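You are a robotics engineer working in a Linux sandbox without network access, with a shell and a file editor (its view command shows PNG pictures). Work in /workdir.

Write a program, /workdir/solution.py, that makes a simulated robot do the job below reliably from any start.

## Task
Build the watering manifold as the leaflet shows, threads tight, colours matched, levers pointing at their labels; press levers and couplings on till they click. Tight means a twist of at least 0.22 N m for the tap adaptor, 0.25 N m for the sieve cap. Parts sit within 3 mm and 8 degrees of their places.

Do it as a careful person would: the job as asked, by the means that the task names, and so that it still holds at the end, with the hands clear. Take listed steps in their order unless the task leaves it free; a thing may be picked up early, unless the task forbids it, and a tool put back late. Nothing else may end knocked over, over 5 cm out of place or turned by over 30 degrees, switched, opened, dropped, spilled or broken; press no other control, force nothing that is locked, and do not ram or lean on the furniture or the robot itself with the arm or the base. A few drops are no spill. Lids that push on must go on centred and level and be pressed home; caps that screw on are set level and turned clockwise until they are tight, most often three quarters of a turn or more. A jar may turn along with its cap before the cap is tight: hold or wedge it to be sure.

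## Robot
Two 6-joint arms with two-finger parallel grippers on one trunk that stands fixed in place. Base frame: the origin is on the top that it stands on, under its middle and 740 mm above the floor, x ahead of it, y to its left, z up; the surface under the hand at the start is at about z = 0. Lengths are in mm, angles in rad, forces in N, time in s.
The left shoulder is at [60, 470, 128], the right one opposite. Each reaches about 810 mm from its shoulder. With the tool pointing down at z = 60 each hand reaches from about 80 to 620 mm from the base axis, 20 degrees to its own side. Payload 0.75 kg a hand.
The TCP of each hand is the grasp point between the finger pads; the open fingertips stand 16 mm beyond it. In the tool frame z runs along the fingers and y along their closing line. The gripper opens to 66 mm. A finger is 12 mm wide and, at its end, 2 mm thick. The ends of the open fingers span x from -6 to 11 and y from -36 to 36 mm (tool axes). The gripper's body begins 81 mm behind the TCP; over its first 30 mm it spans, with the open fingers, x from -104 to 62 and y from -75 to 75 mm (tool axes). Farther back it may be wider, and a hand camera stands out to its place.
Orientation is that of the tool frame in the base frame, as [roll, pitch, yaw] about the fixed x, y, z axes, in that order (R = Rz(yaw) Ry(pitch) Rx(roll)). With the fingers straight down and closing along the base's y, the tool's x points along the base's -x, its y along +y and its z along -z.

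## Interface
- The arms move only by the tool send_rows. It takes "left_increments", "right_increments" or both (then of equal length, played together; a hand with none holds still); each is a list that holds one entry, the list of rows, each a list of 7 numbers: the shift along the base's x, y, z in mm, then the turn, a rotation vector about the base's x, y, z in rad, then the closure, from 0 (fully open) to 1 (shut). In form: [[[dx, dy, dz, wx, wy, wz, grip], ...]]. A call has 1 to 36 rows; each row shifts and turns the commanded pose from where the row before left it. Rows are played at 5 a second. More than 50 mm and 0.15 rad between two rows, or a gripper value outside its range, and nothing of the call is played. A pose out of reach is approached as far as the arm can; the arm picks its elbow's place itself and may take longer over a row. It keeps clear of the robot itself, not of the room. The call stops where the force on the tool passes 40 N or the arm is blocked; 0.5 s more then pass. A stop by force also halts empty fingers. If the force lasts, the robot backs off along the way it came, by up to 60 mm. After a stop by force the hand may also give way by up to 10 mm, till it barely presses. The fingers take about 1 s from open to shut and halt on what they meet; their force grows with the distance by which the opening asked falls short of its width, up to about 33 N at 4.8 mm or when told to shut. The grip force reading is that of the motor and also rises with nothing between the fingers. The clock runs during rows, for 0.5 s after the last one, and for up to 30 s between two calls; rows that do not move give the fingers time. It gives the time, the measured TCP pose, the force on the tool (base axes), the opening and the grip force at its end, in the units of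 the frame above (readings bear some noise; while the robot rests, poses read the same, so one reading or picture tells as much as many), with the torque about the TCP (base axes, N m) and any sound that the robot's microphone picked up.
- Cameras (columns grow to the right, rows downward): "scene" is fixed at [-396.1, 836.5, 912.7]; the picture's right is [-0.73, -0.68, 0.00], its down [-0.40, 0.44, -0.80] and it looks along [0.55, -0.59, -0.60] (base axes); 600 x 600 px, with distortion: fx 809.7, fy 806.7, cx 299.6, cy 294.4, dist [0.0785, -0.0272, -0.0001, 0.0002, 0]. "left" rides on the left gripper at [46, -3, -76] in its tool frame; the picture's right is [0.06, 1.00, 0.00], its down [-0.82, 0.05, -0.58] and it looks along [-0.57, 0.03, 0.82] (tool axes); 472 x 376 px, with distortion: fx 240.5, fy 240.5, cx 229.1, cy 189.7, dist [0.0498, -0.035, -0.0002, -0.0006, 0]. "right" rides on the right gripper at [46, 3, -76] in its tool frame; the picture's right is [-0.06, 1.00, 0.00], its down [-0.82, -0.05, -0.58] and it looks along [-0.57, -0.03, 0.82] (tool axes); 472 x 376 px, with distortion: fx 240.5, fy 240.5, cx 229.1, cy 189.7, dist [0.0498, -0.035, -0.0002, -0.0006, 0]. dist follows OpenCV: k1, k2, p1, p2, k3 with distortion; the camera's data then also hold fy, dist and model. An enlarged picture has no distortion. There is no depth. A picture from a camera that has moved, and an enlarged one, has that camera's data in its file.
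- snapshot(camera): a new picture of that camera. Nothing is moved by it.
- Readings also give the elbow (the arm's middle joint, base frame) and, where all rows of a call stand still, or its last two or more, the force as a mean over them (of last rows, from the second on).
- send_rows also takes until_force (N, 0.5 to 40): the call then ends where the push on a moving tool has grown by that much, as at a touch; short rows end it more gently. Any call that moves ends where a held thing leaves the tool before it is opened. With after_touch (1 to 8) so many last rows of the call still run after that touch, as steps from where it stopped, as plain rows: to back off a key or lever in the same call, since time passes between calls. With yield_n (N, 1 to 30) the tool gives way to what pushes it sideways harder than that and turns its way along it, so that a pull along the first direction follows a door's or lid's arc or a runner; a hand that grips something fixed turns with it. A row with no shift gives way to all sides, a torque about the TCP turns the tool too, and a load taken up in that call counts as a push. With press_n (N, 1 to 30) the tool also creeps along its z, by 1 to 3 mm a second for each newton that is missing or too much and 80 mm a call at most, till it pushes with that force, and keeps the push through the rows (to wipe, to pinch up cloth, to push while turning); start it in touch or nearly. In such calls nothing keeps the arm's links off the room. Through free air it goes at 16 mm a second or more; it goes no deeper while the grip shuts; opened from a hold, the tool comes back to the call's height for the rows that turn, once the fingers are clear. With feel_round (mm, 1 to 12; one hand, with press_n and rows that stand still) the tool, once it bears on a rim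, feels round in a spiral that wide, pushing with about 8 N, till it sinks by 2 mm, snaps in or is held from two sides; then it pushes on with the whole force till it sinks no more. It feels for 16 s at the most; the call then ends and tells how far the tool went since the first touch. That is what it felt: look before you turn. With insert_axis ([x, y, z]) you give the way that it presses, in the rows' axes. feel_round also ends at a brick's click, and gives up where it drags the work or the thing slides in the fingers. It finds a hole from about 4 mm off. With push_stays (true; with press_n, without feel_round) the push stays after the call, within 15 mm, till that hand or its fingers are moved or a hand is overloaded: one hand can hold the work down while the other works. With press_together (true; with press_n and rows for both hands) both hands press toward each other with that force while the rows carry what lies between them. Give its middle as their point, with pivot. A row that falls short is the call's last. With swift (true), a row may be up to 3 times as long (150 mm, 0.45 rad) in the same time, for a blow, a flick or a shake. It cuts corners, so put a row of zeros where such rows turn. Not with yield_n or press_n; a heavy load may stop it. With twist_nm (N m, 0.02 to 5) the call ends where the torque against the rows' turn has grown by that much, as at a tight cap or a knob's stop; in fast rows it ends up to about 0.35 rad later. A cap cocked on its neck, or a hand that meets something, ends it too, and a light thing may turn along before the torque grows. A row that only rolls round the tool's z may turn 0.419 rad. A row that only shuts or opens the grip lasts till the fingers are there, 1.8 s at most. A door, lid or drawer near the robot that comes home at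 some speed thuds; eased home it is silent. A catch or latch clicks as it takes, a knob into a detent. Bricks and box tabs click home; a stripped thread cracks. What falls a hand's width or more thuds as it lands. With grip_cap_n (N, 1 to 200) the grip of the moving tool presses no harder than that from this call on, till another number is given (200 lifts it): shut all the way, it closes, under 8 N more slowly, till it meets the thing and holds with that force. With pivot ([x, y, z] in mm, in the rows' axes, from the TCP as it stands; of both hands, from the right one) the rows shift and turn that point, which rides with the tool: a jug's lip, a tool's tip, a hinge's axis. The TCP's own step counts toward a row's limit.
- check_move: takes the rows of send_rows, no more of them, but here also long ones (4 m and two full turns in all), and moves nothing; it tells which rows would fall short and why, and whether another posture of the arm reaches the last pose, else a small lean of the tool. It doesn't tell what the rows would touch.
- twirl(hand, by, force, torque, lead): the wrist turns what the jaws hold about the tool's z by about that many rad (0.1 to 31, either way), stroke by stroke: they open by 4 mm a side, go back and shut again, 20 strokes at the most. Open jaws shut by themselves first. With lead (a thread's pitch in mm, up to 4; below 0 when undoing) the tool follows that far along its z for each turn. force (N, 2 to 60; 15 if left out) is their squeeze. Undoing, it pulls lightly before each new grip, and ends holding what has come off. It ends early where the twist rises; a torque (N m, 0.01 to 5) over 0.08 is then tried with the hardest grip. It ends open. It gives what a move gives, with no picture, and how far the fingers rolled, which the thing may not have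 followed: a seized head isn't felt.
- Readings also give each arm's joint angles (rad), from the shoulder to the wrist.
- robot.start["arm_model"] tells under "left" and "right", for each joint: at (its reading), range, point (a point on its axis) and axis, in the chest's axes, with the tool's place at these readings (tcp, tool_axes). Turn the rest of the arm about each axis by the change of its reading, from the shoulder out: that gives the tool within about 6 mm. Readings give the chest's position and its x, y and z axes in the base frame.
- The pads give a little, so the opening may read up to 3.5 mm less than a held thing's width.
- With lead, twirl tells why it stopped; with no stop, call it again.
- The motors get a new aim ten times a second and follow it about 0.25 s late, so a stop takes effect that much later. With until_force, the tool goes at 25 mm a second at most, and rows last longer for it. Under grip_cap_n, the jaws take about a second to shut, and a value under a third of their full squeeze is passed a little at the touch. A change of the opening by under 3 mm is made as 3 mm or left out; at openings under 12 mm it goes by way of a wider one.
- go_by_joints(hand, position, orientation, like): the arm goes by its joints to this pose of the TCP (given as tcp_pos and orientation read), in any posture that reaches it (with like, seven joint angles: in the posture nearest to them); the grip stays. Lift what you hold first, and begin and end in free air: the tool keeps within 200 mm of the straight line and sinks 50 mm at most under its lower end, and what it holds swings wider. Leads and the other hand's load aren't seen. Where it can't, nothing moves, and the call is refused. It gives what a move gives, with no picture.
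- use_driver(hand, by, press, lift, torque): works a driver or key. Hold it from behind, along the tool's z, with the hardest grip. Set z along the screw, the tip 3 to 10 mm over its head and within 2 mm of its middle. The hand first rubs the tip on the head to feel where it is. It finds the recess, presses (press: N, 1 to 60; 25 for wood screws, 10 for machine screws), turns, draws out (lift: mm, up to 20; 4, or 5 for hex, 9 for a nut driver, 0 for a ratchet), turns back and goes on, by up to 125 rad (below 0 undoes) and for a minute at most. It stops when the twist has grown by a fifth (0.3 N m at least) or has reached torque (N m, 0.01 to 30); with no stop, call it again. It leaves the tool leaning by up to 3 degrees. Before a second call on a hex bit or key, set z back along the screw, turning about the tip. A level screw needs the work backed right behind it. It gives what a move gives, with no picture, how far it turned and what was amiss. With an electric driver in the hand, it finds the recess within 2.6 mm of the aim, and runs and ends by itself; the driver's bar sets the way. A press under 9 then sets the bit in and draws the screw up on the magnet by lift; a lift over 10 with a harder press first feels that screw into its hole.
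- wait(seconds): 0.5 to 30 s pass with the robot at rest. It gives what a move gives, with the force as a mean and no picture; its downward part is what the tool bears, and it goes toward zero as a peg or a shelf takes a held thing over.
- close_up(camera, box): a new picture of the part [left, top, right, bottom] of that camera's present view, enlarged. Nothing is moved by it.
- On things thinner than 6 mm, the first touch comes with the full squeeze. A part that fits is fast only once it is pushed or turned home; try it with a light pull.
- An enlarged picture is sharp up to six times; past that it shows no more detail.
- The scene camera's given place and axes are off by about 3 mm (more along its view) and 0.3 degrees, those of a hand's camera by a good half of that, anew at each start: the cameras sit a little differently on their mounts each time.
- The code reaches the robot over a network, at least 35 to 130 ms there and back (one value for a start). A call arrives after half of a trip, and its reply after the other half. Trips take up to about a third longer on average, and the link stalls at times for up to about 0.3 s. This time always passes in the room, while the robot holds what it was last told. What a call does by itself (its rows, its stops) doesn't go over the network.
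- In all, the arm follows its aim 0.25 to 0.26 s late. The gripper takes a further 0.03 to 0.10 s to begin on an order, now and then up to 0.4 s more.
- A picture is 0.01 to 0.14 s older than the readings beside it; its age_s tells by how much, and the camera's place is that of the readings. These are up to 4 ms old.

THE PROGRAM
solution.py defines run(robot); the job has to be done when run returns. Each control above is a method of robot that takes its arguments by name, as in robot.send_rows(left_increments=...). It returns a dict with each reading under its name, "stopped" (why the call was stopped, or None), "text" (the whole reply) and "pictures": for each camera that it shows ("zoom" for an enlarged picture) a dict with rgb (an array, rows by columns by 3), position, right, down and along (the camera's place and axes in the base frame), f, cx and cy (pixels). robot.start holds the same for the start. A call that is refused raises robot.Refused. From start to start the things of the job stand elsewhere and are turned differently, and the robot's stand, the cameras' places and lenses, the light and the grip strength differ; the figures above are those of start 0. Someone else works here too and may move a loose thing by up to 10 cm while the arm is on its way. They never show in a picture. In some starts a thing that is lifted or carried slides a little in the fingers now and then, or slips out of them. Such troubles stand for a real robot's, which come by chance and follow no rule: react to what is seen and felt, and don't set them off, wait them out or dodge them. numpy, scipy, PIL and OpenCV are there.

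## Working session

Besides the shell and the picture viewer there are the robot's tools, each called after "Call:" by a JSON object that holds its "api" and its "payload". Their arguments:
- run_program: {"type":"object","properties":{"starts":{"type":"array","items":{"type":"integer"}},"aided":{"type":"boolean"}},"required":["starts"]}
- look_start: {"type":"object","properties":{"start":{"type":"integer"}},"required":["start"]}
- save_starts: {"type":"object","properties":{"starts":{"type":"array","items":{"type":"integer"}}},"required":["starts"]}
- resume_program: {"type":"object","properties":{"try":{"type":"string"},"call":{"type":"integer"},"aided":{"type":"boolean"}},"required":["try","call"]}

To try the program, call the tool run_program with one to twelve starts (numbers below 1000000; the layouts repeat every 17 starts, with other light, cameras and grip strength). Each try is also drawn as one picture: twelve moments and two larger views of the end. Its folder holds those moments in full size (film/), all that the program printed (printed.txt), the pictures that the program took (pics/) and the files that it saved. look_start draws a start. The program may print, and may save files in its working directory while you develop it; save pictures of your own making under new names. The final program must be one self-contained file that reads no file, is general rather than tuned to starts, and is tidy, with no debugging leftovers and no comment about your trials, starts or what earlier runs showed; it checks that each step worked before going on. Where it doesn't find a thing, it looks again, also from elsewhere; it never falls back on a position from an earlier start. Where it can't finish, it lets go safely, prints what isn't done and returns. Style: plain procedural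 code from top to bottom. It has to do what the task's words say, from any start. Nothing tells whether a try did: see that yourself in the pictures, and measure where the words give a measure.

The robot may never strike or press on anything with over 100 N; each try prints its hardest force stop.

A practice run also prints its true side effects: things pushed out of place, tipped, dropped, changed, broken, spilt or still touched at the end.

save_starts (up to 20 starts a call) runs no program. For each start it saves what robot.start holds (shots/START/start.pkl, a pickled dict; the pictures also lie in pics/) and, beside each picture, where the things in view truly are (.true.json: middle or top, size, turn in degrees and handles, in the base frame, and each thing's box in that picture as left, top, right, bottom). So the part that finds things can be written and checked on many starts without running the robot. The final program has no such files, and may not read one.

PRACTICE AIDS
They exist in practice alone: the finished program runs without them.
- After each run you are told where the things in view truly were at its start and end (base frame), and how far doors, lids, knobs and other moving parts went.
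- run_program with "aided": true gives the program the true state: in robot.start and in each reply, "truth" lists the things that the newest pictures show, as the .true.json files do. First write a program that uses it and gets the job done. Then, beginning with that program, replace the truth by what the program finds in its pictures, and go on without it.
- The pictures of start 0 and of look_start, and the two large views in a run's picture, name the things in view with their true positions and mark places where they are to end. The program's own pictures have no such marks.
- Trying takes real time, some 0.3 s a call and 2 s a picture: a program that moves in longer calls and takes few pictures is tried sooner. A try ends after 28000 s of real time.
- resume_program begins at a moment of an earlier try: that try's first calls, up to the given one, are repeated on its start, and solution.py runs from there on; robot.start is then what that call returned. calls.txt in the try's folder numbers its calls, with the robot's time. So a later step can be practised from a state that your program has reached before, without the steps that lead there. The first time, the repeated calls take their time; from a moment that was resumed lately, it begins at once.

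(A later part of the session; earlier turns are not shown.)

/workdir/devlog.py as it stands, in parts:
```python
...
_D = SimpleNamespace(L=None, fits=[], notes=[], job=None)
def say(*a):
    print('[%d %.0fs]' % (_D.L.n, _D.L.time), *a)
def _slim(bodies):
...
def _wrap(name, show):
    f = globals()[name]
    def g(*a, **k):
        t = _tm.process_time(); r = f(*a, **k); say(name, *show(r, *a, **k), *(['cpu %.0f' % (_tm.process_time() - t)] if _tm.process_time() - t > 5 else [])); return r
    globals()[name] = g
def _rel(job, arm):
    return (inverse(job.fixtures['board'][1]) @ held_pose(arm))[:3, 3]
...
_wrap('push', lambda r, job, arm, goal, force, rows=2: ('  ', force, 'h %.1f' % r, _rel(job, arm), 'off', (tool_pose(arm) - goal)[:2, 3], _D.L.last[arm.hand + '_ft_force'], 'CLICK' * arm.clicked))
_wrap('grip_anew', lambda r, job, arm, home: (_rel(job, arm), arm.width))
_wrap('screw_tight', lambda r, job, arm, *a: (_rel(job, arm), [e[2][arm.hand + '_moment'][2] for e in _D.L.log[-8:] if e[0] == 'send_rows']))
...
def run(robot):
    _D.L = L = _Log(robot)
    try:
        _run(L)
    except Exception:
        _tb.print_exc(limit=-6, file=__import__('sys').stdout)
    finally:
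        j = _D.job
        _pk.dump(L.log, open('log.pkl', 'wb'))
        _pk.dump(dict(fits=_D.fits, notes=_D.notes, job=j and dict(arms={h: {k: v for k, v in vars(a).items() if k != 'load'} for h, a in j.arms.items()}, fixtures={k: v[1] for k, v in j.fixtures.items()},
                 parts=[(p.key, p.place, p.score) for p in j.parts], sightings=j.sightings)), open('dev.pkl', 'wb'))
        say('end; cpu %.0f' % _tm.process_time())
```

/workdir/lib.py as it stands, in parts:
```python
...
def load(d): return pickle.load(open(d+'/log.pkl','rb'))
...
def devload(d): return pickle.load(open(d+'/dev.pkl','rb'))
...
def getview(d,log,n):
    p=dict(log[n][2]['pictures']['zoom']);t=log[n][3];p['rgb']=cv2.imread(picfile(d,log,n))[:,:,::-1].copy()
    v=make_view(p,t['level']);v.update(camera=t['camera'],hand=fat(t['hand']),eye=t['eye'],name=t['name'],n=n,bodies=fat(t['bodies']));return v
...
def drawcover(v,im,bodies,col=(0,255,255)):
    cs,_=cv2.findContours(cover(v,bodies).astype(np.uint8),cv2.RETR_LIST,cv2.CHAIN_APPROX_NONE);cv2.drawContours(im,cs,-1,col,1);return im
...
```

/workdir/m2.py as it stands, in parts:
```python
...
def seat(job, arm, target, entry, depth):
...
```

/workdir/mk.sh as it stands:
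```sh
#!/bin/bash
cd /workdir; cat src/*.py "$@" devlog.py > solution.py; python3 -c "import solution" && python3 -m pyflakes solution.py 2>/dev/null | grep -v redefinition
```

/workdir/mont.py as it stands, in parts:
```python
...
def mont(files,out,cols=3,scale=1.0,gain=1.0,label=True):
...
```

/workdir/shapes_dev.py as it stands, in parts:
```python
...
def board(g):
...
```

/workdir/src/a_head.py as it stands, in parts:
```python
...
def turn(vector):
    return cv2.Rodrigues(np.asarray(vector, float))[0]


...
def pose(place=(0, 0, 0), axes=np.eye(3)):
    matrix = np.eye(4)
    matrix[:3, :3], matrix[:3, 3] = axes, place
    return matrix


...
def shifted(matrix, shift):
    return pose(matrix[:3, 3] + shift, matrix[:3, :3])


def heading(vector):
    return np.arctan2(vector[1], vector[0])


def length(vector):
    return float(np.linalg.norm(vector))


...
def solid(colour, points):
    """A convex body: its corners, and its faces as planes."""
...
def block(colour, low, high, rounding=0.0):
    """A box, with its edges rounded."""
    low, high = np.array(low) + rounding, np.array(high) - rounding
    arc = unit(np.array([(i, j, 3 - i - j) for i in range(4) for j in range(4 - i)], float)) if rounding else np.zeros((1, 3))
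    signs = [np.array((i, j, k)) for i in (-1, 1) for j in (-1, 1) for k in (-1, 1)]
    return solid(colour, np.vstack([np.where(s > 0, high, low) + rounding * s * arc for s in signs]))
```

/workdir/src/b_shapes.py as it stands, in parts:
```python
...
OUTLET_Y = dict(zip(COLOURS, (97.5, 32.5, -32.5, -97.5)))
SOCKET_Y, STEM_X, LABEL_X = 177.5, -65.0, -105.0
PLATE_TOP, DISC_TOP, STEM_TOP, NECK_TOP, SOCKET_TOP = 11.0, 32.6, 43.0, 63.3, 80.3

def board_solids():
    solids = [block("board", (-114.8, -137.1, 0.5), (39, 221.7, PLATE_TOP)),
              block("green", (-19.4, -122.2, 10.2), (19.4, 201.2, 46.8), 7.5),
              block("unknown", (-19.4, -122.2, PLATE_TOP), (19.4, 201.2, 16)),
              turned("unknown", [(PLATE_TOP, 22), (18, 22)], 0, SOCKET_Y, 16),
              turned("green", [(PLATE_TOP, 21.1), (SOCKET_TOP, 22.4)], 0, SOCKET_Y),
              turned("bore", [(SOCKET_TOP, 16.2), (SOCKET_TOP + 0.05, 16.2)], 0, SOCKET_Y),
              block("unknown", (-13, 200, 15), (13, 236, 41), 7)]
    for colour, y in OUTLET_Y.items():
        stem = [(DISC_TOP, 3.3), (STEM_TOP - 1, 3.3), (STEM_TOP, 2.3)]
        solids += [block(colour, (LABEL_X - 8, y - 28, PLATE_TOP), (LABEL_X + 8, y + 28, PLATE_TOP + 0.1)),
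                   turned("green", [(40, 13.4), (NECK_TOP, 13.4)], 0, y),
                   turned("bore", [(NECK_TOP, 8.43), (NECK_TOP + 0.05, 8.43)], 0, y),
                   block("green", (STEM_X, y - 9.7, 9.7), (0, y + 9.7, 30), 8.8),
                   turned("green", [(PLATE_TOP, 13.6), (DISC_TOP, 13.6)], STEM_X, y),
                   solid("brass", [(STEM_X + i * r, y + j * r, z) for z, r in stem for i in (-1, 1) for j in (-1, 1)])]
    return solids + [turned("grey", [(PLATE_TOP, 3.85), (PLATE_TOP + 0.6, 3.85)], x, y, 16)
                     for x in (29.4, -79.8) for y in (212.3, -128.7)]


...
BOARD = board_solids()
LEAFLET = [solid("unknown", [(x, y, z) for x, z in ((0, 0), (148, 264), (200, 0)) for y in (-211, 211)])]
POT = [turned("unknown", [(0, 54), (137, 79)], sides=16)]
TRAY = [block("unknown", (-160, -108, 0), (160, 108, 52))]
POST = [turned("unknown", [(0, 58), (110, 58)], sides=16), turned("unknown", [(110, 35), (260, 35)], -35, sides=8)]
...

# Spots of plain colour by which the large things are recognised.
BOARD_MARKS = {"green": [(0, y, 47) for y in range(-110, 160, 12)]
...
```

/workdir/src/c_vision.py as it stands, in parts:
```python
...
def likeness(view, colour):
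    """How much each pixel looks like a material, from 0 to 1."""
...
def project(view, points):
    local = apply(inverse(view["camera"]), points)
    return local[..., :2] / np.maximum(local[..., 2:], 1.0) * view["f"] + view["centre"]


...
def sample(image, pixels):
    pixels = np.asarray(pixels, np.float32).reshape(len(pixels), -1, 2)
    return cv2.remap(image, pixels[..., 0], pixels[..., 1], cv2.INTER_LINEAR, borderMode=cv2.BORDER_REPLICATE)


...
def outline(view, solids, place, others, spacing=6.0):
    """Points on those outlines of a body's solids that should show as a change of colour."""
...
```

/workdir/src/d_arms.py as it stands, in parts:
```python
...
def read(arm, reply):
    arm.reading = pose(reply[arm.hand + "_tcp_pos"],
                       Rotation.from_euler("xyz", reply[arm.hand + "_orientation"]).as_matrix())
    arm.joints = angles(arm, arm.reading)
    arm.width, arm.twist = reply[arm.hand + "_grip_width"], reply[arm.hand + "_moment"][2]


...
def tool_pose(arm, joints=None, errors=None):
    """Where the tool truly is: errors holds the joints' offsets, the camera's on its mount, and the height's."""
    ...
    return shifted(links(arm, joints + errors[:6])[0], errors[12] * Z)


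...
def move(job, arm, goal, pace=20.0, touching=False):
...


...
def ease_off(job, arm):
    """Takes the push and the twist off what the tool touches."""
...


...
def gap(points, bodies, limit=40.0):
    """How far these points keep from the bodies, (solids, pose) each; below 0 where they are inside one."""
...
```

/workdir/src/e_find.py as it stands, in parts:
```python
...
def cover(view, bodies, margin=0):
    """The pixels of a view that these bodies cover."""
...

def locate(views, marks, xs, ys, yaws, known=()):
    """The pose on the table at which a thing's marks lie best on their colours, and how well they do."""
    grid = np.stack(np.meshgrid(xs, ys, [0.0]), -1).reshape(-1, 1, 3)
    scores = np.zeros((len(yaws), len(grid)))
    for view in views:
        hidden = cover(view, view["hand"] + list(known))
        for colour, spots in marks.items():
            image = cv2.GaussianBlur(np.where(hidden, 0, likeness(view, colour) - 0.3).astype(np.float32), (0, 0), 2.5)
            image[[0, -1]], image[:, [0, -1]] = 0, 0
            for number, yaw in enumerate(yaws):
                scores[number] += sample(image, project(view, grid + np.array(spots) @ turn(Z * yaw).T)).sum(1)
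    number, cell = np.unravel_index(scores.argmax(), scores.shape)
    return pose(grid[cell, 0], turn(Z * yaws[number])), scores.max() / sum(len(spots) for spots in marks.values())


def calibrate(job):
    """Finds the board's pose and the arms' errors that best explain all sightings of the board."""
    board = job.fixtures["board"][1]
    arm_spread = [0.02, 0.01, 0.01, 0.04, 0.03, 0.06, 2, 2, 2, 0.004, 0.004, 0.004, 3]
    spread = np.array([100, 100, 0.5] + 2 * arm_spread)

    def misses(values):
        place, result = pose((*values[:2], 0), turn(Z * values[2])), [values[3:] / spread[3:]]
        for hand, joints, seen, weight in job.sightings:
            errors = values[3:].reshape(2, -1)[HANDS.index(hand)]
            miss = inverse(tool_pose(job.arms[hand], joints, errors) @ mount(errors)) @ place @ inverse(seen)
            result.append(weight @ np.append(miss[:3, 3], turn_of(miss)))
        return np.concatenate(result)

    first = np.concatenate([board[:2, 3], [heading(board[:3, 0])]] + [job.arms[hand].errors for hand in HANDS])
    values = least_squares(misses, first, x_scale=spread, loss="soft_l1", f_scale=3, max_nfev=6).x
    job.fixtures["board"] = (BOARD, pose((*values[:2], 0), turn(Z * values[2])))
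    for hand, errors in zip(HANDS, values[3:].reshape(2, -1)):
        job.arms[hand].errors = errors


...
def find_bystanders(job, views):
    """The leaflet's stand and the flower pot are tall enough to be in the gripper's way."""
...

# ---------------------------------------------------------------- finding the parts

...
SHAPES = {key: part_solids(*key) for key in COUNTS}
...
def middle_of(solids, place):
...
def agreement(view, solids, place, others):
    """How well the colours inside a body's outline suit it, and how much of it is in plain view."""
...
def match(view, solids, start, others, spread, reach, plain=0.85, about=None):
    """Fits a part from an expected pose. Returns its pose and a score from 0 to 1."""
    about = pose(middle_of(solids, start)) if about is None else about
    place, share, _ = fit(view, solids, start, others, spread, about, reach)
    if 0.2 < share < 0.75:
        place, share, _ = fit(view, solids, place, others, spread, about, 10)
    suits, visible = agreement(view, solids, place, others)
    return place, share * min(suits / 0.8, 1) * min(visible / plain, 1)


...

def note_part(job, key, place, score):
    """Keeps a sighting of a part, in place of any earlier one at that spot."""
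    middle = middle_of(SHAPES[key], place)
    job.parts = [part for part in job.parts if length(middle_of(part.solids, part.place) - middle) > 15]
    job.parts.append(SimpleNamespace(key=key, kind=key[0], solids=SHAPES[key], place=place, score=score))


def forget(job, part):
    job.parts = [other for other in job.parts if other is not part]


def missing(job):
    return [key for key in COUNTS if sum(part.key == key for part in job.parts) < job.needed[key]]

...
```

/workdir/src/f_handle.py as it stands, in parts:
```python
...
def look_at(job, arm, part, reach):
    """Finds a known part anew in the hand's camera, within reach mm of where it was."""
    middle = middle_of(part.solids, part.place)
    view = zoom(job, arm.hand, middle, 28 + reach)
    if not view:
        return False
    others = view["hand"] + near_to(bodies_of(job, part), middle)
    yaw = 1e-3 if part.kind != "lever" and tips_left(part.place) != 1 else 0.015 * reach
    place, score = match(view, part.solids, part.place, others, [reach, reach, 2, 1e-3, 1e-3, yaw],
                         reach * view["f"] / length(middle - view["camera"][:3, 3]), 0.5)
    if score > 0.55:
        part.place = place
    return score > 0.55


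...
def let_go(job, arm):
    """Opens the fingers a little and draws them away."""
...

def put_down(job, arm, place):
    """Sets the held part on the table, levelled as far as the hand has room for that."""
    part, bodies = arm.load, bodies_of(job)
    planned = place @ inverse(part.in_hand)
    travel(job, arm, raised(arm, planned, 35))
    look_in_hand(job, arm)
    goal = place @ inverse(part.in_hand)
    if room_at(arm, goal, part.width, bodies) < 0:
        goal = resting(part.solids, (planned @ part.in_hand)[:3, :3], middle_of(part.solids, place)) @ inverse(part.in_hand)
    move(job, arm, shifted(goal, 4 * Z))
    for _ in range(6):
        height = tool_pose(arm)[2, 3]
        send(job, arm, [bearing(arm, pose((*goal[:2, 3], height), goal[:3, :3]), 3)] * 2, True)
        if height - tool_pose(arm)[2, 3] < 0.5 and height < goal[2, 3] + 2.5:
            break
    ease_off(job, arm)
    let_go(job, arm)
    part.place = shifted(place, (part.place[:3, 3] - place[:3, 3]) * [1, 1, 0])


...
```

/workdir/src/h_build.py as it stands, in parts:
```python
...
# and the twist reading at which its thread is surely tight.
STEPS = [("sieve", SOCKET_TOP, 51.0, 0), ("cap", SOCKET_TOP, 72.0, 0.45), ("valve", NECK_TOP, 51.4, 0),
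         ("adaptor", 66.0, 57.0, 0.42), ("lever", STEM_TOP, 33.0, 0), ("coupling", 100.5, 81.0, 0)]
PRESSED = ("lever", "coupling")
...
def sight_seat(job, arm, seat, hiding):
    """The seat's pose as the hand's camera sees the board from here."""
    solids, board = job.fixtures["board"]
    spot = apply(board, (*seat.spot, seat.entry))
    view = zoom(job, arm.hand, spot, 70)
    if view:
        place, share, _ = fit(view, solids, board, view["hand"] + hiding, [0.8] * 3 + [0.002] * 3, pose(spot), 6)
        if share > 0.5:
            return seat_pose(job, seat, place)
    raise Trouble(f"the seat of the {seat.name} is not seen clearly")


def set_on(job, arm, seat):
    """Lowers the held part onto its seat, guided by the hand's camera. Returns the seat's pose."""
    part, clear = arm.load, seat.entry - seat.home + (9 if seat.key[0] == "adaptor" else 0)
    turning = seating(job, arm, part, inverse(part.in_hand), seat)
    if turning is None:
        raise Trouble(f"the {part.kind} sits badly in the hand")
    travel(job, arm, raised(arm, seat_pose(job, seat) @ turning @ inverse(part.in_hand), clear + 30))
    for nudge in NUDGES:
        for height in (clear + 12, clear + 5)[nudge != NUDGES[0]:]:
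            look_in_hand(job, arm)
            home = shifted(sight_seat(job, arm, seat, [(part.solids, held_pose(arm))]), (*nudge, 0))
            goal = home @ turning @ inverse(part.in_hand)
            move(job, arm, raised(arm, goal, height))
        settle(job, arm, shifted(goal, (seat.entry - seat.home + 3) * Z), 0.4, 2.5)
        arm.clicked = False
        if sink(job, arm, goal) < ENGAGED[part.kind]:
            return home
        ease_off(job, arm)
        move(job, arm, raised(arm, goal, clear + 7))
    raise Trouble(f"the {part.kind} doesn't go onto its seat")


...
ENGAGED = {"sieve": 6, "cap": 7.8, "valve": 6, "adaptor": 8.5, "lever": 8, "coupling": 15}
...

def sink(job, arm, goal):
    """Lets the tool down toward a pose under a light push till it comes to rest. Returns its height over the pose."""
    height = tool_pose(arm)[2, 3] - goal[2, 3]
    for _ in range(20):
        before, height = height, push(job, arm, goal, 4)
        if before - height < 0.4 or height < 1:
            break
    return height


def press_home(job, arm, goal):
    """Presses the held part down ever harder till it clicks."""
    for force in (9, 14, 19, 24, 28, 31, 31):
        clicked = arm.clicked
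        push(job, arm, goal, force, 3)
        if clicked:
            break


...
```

View /workdir/v/m1.png

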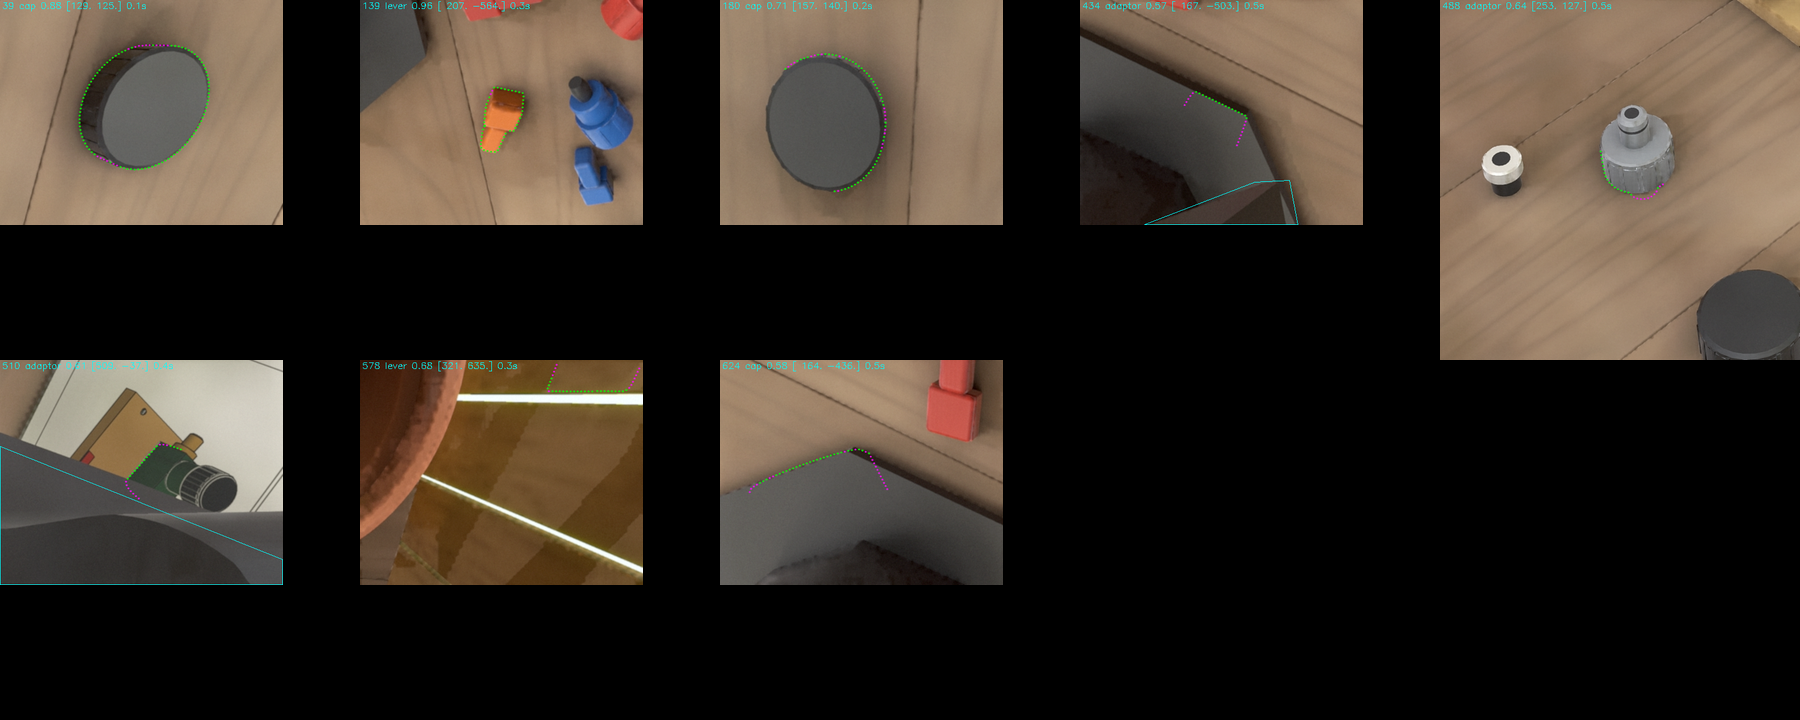

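```bash
cd /workdir; export OMP_NUM_THREADS=1 OPENBLAS_NUM_THREADS=1; python3 - <<'E'
s=open('src/b_shapes.py').read()
s=s.replace("= 11.0, 32.6, 43.0, 63.3, 80.3","= 14.0, 35.6, 46.0, 66.3, 83.3")
s=s.replace('(-19.4, -122.2, 10.2), (19.4, 201.2, 46.8)','(-19.4, -122.2, 13.2), (19.4, 201.2, 49.8)').replace("(19.4, 201.2, 16))","(19.4, 201.2, 19))").replace("(18, 22)]","(21, 22)]")
s=s.replace("(-13, 200, 15), (13, 236, 41)","(-13, 200, 18), (13, 236, 44)").replace("[(40, 13.4)","[(43, 13.4)").replace("y - 9.7, 9.7), (0, y + 9.7, 30)","y - 9.7, 12.7), (0, y + 9.7, 33)")
s=s.replace("(-114.8, -137.1, 0.5)","(-114.8, -137.1, 2)")
a=s.index("# Spots of plain colour")
s=s[:a]+'''# Spots by which the large things are recognised: a colour, 1 if they have it or -1 if they lack it, and the spots.
BOARD_MARKS = [("green", 1, [(0, y, 50) for y in range(-110, 160, 12)]),
               ("green", 1, [(x, y, 34) for x in (-70, -55, -40) for y in OUTLET_Y.values()]),
               *((colour, 1, [(LABEL_X, y + step, PLATE_TOP) for step in range(-24, 25, 8)]) for colour, y in OUTLET_Y.items())]
LEAFLET_MARKS = [("white", sign, [(0.49 * up, y, max(0.87 * up, 0)) for up, y in [(7 * sign, y) for y in range(-200, 201, 20)]
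                                  + [(up, side * (210 - 7 * sign)) for up in range(10, 200, 20) for side in (-1, 1)]])
                 for sign in (1, -1)]
TRAY_MARKS = [("green", sign, [(x * (150 - 9 * sign), y * (100 - 9 * sign), 50) for x in np.linspace(-1, 1, 13)
                               for y in np.linspace(-1, 1, 9) if 1 in (abs(x), abs(y))]) for sign in (1, -1)]
POT_MARKS = [("clay", 1, [(r * np.cos(a), r * np.sin(a), z) for z, r in ((15, 48), (70, 60), (130, 72))
                          for a in np.arange(12) * np.pi / 6])]
'''
open('src/b_shapes.py','w').write(s)
s=open('src/e_find.py').read()
a=s.index("def locate(");b=s.index("def calibrate(")
s=s[:a]+'''def locate(views, marks, xs, ys, yaws, known=()):
    """The pose on the table at which a thing's marks suit their colours best, and how well they do."""
    grid = np.stack(np.meshgrid(xs, ys, [0.0]), -1).reshape(-1, 1, 3)
    scores = np.zeros((len(yaws), len(grid)))
    for view in views:
        hidden = cover(view, view["hand"] + list(known))
        for colour, sign, spots in marks:
            image = np.where(hidden, 0, sign * likeness(view, colour) - 0.3 * (sign > 0))
            image = cv2.GaussianBlur(image.astype(np.float32), (0, 0), 2.0)
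            image[[0, -1]], image[:, [0, -1]] = 0, 0
            for number, yaw in enumerate(yaws):
                scores[number] += sample(image, project(view, grid + np.array(spots) @ turn(Z * yaw).T)).sum(1)
    number, cell = np.unravel_index(scores.argmax(), scores.shape)
    return pose(grid[cell, 0], turn(Z * yaws[number])), scores.max() / sum(len(spots) for _, _, spots in marks)


'''+s[b:]
a=s.index('''    board = job.fixtures["board"]
    x, y''');b=s.index("# ---------------------------------------------------------------- finding the parts")
s=s[:a]+'''    board, steps = job.fixtures["board"], np.arange(-12, 13, 3)
    x, y = board[1][:2, 3]
    for name, solids, marks, xs, ys, yaws in (
            ("leaflet", LEAFLET, LEAFLET_MARKS, (x + 50, x + 330), (y - 300, y + 300), np.arange(-0.3, 0.31, 0.05)),
            ("pot", POT, POT_MARKS, (100, 640), (-850, 850), [0.0]),
            ("tray", TRAY, TRAY_MARKS, (100, 700), (-900, 900), np.arange(-0.3, 0.31, 0.1))):
        place, score = locate(views, marks, np.arange(*xs, 10), np.arange(*ys, 12), yaws, [board])
        if score > 0.1:
            yaws = heading(place[:3, 0]) + steps / 200
            job.fixtures[name] = (solids, locate(views, marks, place[0, 3] + steps, place[1, 3] + steps, yaws, [board])[0])


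'''+s[b:]
s=s.replace('''    suits, visible = agreement(view, solids, place, others)
    return place, share * min(suits / 0.8, 1) * min(visible / plain, 1)''','''    suits, visible = agreement(view, solids, place, others)
    tested = len(outline(view, solids, place, others)[0]) / max(len(outline(view, solids, place, [])[0]), 1)
    return place, share * min(suits / 0.8, 1) * min(visible / plain, tested / (0.8 * plain), 1)''')
a=s.index("def note_part(");b=s.index("def forget(")
s=s[:a]+'''def note_part(job, key, place, score):
    """Keeps a sighting of a part, unless it clashes with a fixed thing or with a better sighting."""
    middle = middle_of(SHAPES[key], place)
    clashing = [part for part in job.parts if length(middle_of(part.solids, part.place) - middle) < 22]
    if gap(middle[None], job.fixtures.values()) < -4 or any(part.score > score for part in clashing):
        return False
    for part in clashing:
        forget(job, part)
    job.parts.append(SimpleNamespace(key=key, kind=key[0], solids=SHAPES[key], place=place, score=score))
    return True


'''+s[b:]
s=s.replace('''                if score > 0.55:
                    note_part(job, key, place, score)
                    found = True''','''                found |= bool(score > 0.55 and note_part(job, key, place, score))''')
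open('src/e_find.py','w').write(s)

s=open('src/f_handle.py').read()
a=s.index("    move(job, arm, shifted(goal, 4 * Z))\n    for _ in range(6):");b=s.index("    ease_off(job, arm)\n    let_go(job, arm)\n    part.place = shifted")
s=s[:a]+"    move(job, arm, shifted(goal, 6 * Z))\n    sink(job, arm, goal, 2, -9)\n"+s[b:]
s=s.replace("def put_down(",'''def sink(job, arm, goal, highest, lowest):
    """Lowers the tool step by step over a pose till something bears it. Returns its height over that pose."""
    for height in np.arange(highest, lowest, -2.5):
        move(job, arm, shifted(goal, height * Z), 5, True)
        reached = tool_pose(arm)[2, 3] - goal[2, 3]
        if reached > height + 2.5:
            break
    return reached


def put_down(''')
open('src/f_handle.py','w').write(s)
s=open('src/h_build.py').read()
a=s.index("def sink(");b=s.index("def press_home(");s=s[:a]+s[b:]
s=s.replace("if sink(job, arm, goal) < ENGAGED","if sink(job, arm, goal, seat.entry - seat.home, -4) < ENGAGED")
s=s.replace('("cap", SOCKET_TOP, 72.0, 0.45), ("valve", NECK_TOP, 51.4, 0)','("cap", SOCKET_TOP, 75.0, 0.45), ("valve", NECK_TOP, 54.4, 0)').replace('("adaptor", 66.0, 57.0, 0.42), ("lever", STEM_TOP, 33.0, 0), ("coupling", 100.5, 81.0, 0)','("adaptor", 69.0, 59.7, 0.42), ("lever", STEM_TOP, 36.0, 0), ("coupling", 103.0, 83.0, 0)')
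open('src/h_build.py','w').write(s)
s=open('devlog.py').read()
s=s.replace("def say(*a):\n    print('[%d %.0fs]' % (_D.L.n, _D.L.time), *a)","import builtins as _bi\ndef say(*a):\n    with open('say.txt', 'a') as f: _bi.print('[%d %.0fs]' % (_D.L.n, _D.L.time), *a, file=f)\ndef print(*a):\n    say('PRINT', *a); _D.last_print = a[0][:60]")
s=s.replace("_tb.print_exc(limit=-6, file=__import__('sys').stdout)","say('CRASH', _tb.format_exc(limit=-6)); _bi.print('CRASH')").replace("        say('end; cpu %.0f' % _tm.process_time())","        say('end; cpu %.0f' % _tm.process_time()); _bi.print(getattr(_D, 'last_print', ''))")
s=s.replace("_wrap('grip_anew'","_wrap('sink', lambda r, job, arm, goal, *a: ('  h %.1f' % r, _rel(job, arm), 'off', (tool_pose(arm) - goal)[:2, 3], _D.L.last[arm.hand + '_ft_force'], 'CLICK' * arm.clicked))\n_wrap('grip_anew'")
open('devlog.py','w').write(s)
E
./mk.sh; cat > t.py <<'E'
from lib import *
import sys,time
ims=[]
for d in sys.argv[1:]:
    log=load(d);D=devload(d)
    K=[i for i,e in enumerate(log) if e[0]=='close_up' and e[1]['box'][2]-e[1]['box'][0]>470 and e[3]['name']!='scene']
    V=[getview(d,log,n) for n in K[:36]]
    job=SimpleNamespace(fixtures={'board':(BOARD,D['job']['fixtures']['board'])})
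    t=time.time();find_bystanders(job,V[4:18]+V[22:]);print(d,{k:(p[:2,3].round(),round(heading(p[:3,0]),2)) for k,(s,p) in job.fixtures.items()},time.time()-t)
    L=[v for v in V if v['name']=='left'];R=[v for v in V if v['name']=='right']
    for v in (L[12],L[14],R[12],R[14],R[17]): ims.append(drawcover(v,v['rgb'].astype(np.uint8),job.fixtures.values()))
mont(ims,'v/m1.png',5,.7,1.3)
E
python3 t.py runs/013_start{0,2,6,13}
```

```text
runs/013_start0 {'board': (array([359., -93.]), np.float64(-0.0)), 'leaflet': (array([492., -42.]), np.float64(0.0)), 'pot': (array([400., 569.]), np.float64(0.06)), 'tray': (array([ 476., -651.]), np.float64(-0.07))} 9.507222652435303
runs/013_start2 {'board': (array([ 313., -243.]), np.float64(0.0)), 'leaflet': (array([ 443., -159.]), np.float64(0.02)), 'pot': (array([350., 416.]), np.float64(-0.06)), 'tray': (array([ 430., -813.]), np.float64(-0.07))} 9.52533769607544
runs/013_start6 {'board': (array([354.,  61.]), np.float64(0.02)), 'leaflet': (array([490., 106.]), np.float64(-0.04)), 'pot': (array([387., 725.]), np.float64(0.06)), 'tray': (array([ 480., -501.]), np.float64(0.03))} 9.416978597640991Traceback (most recent call last):
  File "/workdir/t.py", line 11, in <module>
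    for v in (L[12],L[14],R[12],R[14],R[17]): ims.append(drawcover(v,v['rgb'].astype(np.uint8),job.fixtures.values()))
                                      ~^^^^
IndexError: list index out of range
```

View /workdir/v/m1.png

```text
The path /workdir/v/m1.png does not exist. Please provide a valid path.
```

```bash
cd /workdir; export OMP_NUM_THREADS=1 OPENBLAS_NUM_THREADS=1; sed -i 's/R\[17\]/R[min(17,len(R)-1)]/' t.py; python3 t.py runs/013_start{0,2,6,13} | tail -1
```

```text
runs/013_start13 {'board': (array([357.,  11.]), np.float64(0.01)), 'leaflet': (array([504., -55.]), np.float64(0.03)), 'pot': (array([390., 671.]), np.float64(0.06)), 'tray': (array([ 480., -546.]), np.float64(-0.06))} 8.729270458221436
```

View /workdir/v/m1.png

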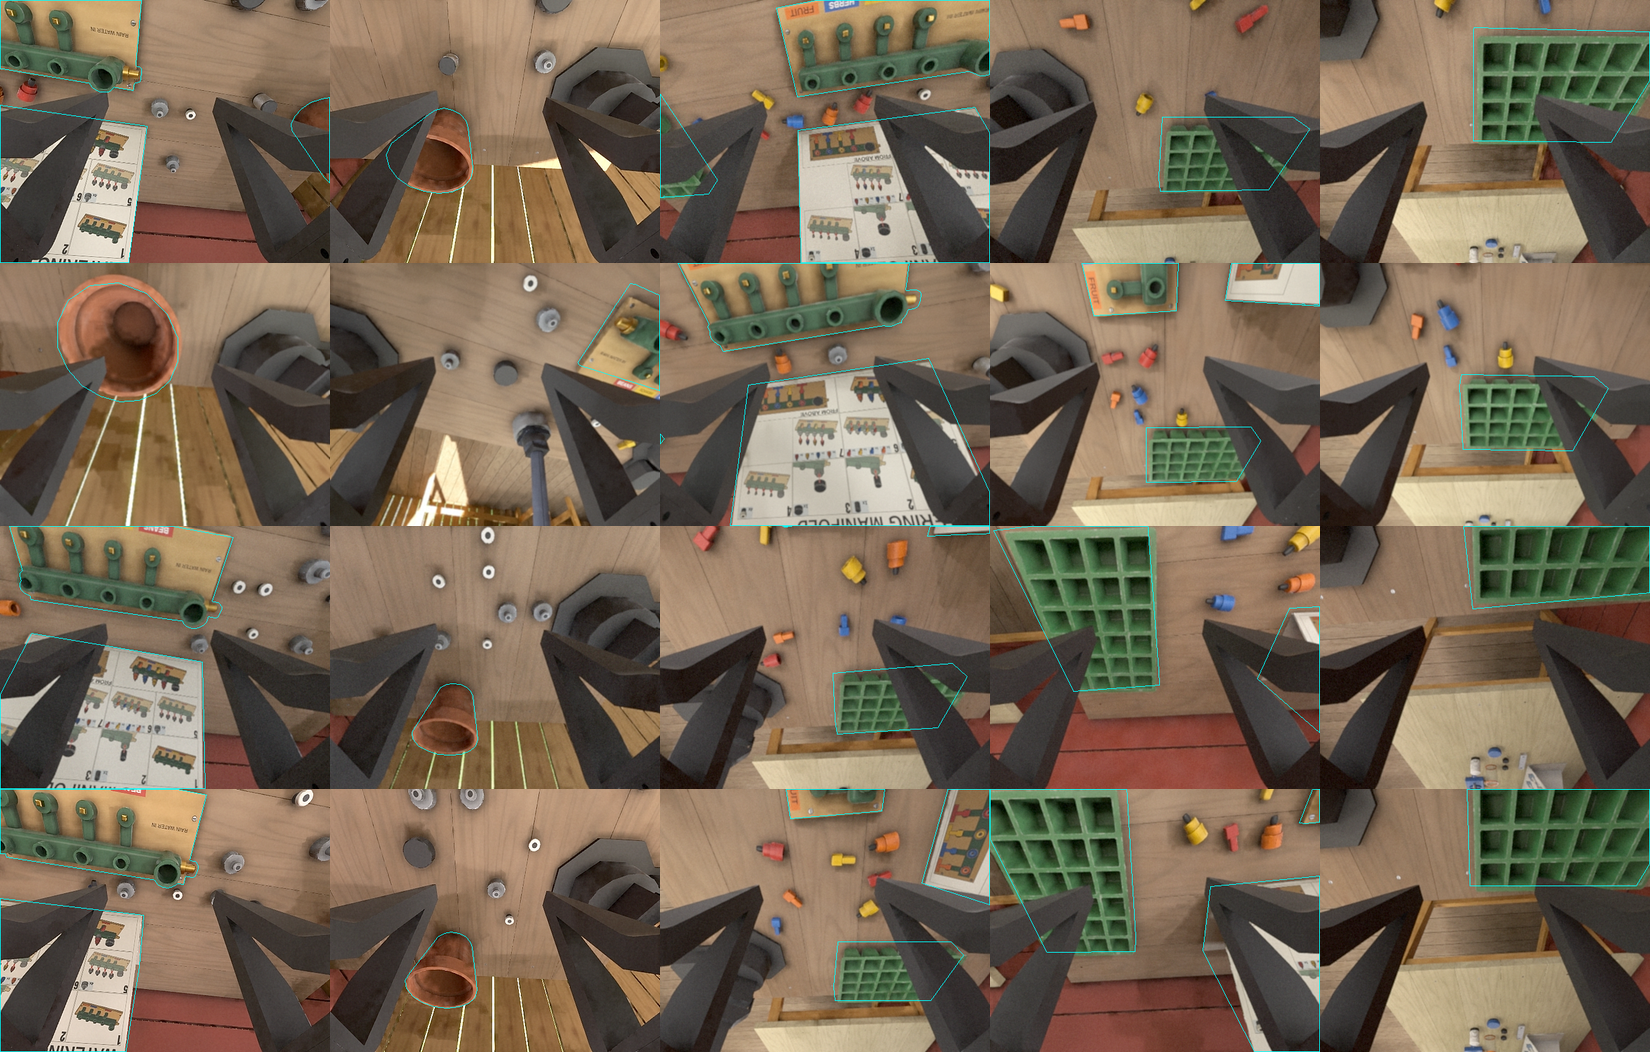

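```bash
cd /workdir; python3 - <<'E'
s=open('src/b_shapes.py').read()
s=s.replace('TRAY = [block("unknown", (-160, -108, 0), (160, 108, 52))]','TRAY = [solid("unknown", [(i * x, j * y, z) for x, y, z in ((146, 96, 0), (156, 105, 52)) for i in (-1, 1) for j in (-1, 1)])]')
open('src/b_shapes.py','w').write(s)
E
./mk.sh
```

```text
(no output)
```

Call:
{"api": "run_program", "payload": {"starts": [0,2,6,13]}}

```text
start 0: the program ran to its end; ended at 523 s after 461 calls; force stops 0; side effects: none; picture: runs/014_start0/film.png
truly, at the start (base frame, mm): check valve middle [208.0, -115.0, 12.0], turned -118.0 degrees; check valve middle [193.0, 93.0, 12.0], turned -173.0 degrees; check valve middle [432.0, 262.0, 12.0], turned 110.0 degrees; check valve middle [432.0, 36.0, 12.0], turned -167.0 degrees; mesh sieve middle [377.0, 409.0, 23.0], turned 146.0 degrees; tap adaptor middle [210.0, -54.0, 22.0], turned 45.0 degrees; red hose coupling middle [428.0, -88.0, 15.0], turned 149.0 degrees; red tap lever middle [479.0, -344.0, 8.0], turned 122.0 degrees; tap adaptor middle [430.0, 190.0, 22.0], turned 44.0 degrees; yellow hose coupling middle [279.0, -493.0, 15.0], turned -122.0 degrees; yellow tap lever middle [393.0, -309.0, 8.0], turned -52.0 degrees; tap adaptor middle [597.0, 255.0, 22.0], turned 50.0 degrees; blue hose coupling middle [456.0, -257.0, 15.0], turned -100.0 degrees; blue tap lever middle [436.0, -497.0, 8.0], turned 25.0 degrees; tap adaptor middle [196.0, 397.0, 22.0], turned 156.0 degrees; orange hose coupling middle [447.0, -163.0, 15.0], turned 153.0 degrees
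truly, at the end (base frame, mm): check valve middle [208.0, -115.0, 12.0], turned -118.0 degrees; check valve middle [193.0, 93.0, 12.0], turned -173.0 degrees; check valve middle [432.0, 262.0, 12.0], turned 110.0 degrees; check valve middle [432.0, 36.0, 12.0], turned -167.0 degrees; mesh sieve middle [357.0, 85.0, 74.0], turned -120.0 degrees; tap adaptor middle [210.0, -54.0, 22.0], turned 45.0 degrees; red hose coupling middle [428.0, -88.0, 15.0], turned 149.0 degrees; red tap lever middle [479.0, -344.0, 8.0], turned 122.0 degrees; tap adaptor middle [430.0, 190.0, 22.0], turned 44.0 degrees; yellow hose coupling middle [279.0, -493.0, 15.0], turned -122.0 degrees; yellow tap lever middle [393.0, -309.0, 8.0], turned -52.0 degrees; tap adaptor middle [597.0, 255.0, 22.0], turned 50.0 degrees; blue hose coupling middle [456.0, -257.0, 15.0], turned -100.0 degrees; blue tap lever middle [436.0, -497.0, 8.0], turned 25.0 degrees; tap adaptor middle [196.0, 397.0, 22.0], turned 156.0 degrees; orange hose coupling middle [447.0, -163.0, 15.0], turned 153.0 degrees
CRASH
cap: the fingers closed to 0.0 mm on the cap

start 2: the program ran to its end; ended at 582 s after 555 calls; force stops 0; side effects: none; picture: runs/014_start2/film.png
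truly, at the start (base frame, mm): check valve middle [140.0, -173.0, 12.0], turned 70.0 degrees; check valve middle [79.0, -163.0, 12.0], turned 90.0 degrees; check valve middle [330.0, 304.0, 12.0], turned -9.0 degrees; check valve middle [308.0, 159.0, 12.0], turned -52.0 degrees; mesh sieve middle [464.0, 167.0, 23.0], turned -96.0 degrees; tap adaptor middle [391.0, -145.0, 22.0], turned -36.0 degrees; red hose coupling middle [295.0, -461.0, 15.0], turned 54.0 degrees; red tap lever middle [214.0, -464.0, 8.0], turned 102.0 degrees; tap adaptor middle [539.0, 176.0, 22.0], turned 153.0 degrees; yellow hose coupling middle [374.0, -642.0, 15.0], turned 93.0 degrees; yellow tap lever middle [24.0, -327.0, 8.0], turned -121.0 degrees; tap adaptor middle [130.0, 258.0, 22.0], turned -78.0 degrees; blue hose coupling middle [260.0, -558.0, 15.0], turned 114.0 degrees; blue tap lever middle [252.0, -642.0, 8.0], turned -168.0 degrees; tap adaptor middle [268.0, 100.0, 22.0], turned 55.0 degrees; orange hose coupling middle [384.0, -264.0, 15.0], turned 180.0 degrees
truly, at the end (base frame, mm): check valve middle [140.0, -173.0, 12.0], turned 70.0 degrees; check valve middle [79.0, -163.0, 12.0], turned 90.0 degrees; check valve middle [330.0, 304.0, 12.0], turned -9.0 degrees; check valve middle [308.0, 159.0, 12.0], turned -52.0 degrees; mesh sieve middle [307.0, -65.0, 74.0], turned -102.0 degrees; tap adaptor middle [391.0, -145.0, 22.0], turned -36.0 degrees; red hose coupling middle [295.0, -461.0, 15.0], turned 54.0 degrees; red tap lever middle [214.0, -464.0, 8.0], turned 102.0 degrees; tap adaptor middle [539.0, 176.0, 22.0], turned 153.0 degrees; yellow hose coupling middle [374.0, -642.0, 15.0], turned 93.0 degrees; yellow tap lever middle [24.0, -327.0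, 8.0], turned -121.0 degrees; tap adaptor middle [130.0, 258.0, 22.0], turned -78.0 degrees; blue hose coupling middle [260.0, -558.0, 15.0], turned 114.0 degrees; blue tap lever middle [252.0, -642.0, 8.0], turned -168.0 degrees; tap adaptor middle [268.0, 100.0, 22.0], turned 55.0 degrees; orange hose coupling middle [384.0, -264.0, 15.0], turned 180.0 degrees
CRASH
cap: the fingers closed to 0.0 mm on the cap

start 6: the program ran to its end; ended at 777 s after 673 calls; force stops 0; side effects: none; picture: runs/014_start6/film.png
truly, at the start (base frame, mm): check valve middle [315.0, 323.0, 12.0], turned 70.0 degrees; check valve middle [308.0, 525.0, 12.0], turned 119.0 degrees; check valve middle [312.0, 375.0, 12.0], turned 99.0 degrees; check valve middle [403.0, 396.0, 12.0], turned -84.0 degrees; mesh sieve middle [165.0, 263.0, 23.0], turned 172.0 degrees; tap adaptor middle [269.0, 450.0, 22.0], turned 106.0 degrees; red tap lever middle [115.0, -82.0, 8.0], turned 123.0 degrees; tap adaptor middle [415.0, 525.0, 22.0], turned -13.0 degrees; yellow hose coupling middle [363.0, -157.0, 15.0], turned -47.0 degrees; yellow tap lever middle [212.0, -79.0, 8.0], turned -18.0 degrees; tap adaptor middle [450.0, 287.0, 22.0], turned -93.0 degrees; blue hose coupling middle [453.0, -274.0, 15.0], turned -102.0 degrees; blue tap lever middle [342.0, -259.0, 8.0], turned -179.0 degrees; tap adaptor middle [198.0, 443.0, 22.0], turned 65.0 degrees; orange hose coupling middle [431.0, -139.0, 15.0], turned -83.0 degrees; orange tap lever middle [204.0, -276.0, 8.0], turned 102.0 degrees
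truly, at the end (base frame, mm): check valve middle [315.0, 323.0, 12.0], turned 70.0 degrees; check valve middle [308.0, 525.0, 12.0], turned 119.0 degrees; check valve middle [312.0, 375.0, 12.0], turned 99.0 degrees; check valve middle [403.0, 396.0, 12.0], turned -84.0 degrees; mesh sieve middle [358.0, 234.0, 74.0], turned 171.0 degrees; tap adaptor middle [269.0, 450.0, 22.0], turned 106.0 degrees; red hose coupling middle [156.0, -339.0, 15.0], turned -166.0 degrees; red tap lever middle [115.0, -82.0, 8.0], turned 123.0 degrees; tap adaptor middle [415.0, 525.0, 22.0], turned -13.0 degrees; yellow hose coupling middle [363.0, -157.0, 15.0], turned -47.0 degrees; yellow tap lever middle [212.0, -79.0, 8.0], turned -18.0 degrees; tap adaptor middle [450.0, 287.0, 22.0], turned -93.0 degrees; blue hose coupling middle [453.0, -274.0, 15.0], turned -102.0 degrees; blue tap lever middle [342.0, -259.0, 8.0], turned -179.0 degrees; tap adaptor middle [198.0, 443.0, 22.0], turned 65.0 degrees; orange hose coupling middle [431.0, -139.0, 15.0], turned -83.0 degrees
CRASH
cap: the fingers closed to 47.4 mm on the cap

start 13: the program ran to its end; ended at 547 s after 491 calls; force stops 0; side effects: none; picture: runs/014_start13/film.png
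truly, at the start (base frame, mm): check valve middle [191.0, 50.0, 12.0], turned -131.0 degrees; check valve middle [225.0, 383.0, 12.0], turned -143.0 degrees; check valve middle [251.0, 555.0, 12.0], turned -160.0 degrees; check valve middle [423.0, 221.0, 12.0], turned 101.0 degrees; mesh sieve middle [61.0, 279.0, 23.0], turned -138.0 degrees; tap adaptor middle [430.0, 107.0, 22.0], turned -81.0 degrees; red hose coupling middle [196.0, -178.0, 15.0], turned 166.0 degrees; red tap lever middle [413.0, -248.0, 8.0], turned 110.0 degrees; tap adaptor middle [422.0, 319.0, 22.0], turned 173.0 degrees; yellow hose coupling middle [389.0, -325.0, 15.0], turned -142.0 degrees; yellow tap lever middle [335.0, -206.0, 8.0], turned 86.0 degrees; tap adaptor middle [289.0, 476.0, 22.0], turned -86.0 degrees; blue hose coupling middle [445.0, 36.0, 15.0], turned 175.0 degrees; blue tap lever middle [168.0, -360.0, 8.0], turned -5.0 degrees; tap adaptor middle [340.0, 315.0, 22.0], turned -177.0 degrees; orange hose coupling middle [406.0, -181.0, 15.0], turned -169.0 degrees
truly, at the end (base frame, mm): check valve middle [191.0, 50.0, 12.0], turned -131.0 degrees; check valve middle [225.0, 383.0, 12.0], turned -143.0 degrees; check valve middle [251.0, 555.0, 12.0], turned -160.0 degrees; check valve middle [423.0, 221.0, 12.0], turned 101.0 degrees; tap adaptor middle [430.0, 107.0, 22.0], turned -81.0 degrees; red hose coupling middle [196.0, -178.0, 15.0], turned 166.0 degrees; red tap lever middle [413.0, -248.0, 8.0], turned 110.0 degrees; tap adaptor middle [422.0, 319.0, 22.0], turned 173.0 degrees; yellow hose coupling middle [389.0, -325.0, 15.0], turned -142.0 degrees; yellow tap lever middle [335.0, -206.0, 8.0], turned 86.0 degrees; tap adaptor middle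 [289.0, 476.0, 22.0], turned -86.0 degrees; blue hose coupling middle [445.0, 36.0, 15.0], turned 175.0 degrees; blue tap lever middle [168.0, -360.0, 8.0], turned -5.0 degrees; tap adaptor middle [340.0, 315.0, 22.0], turned -177.0 degrees; orange hose coupling middle [406.0, -181.0, 15.0], turned -169.0 degrees; orange tap lever middle [222.0, -286.0, 8.0], turned 41.0 degrees
CRASH
cap: the fingers closed to 0.0 mm on the cap
```

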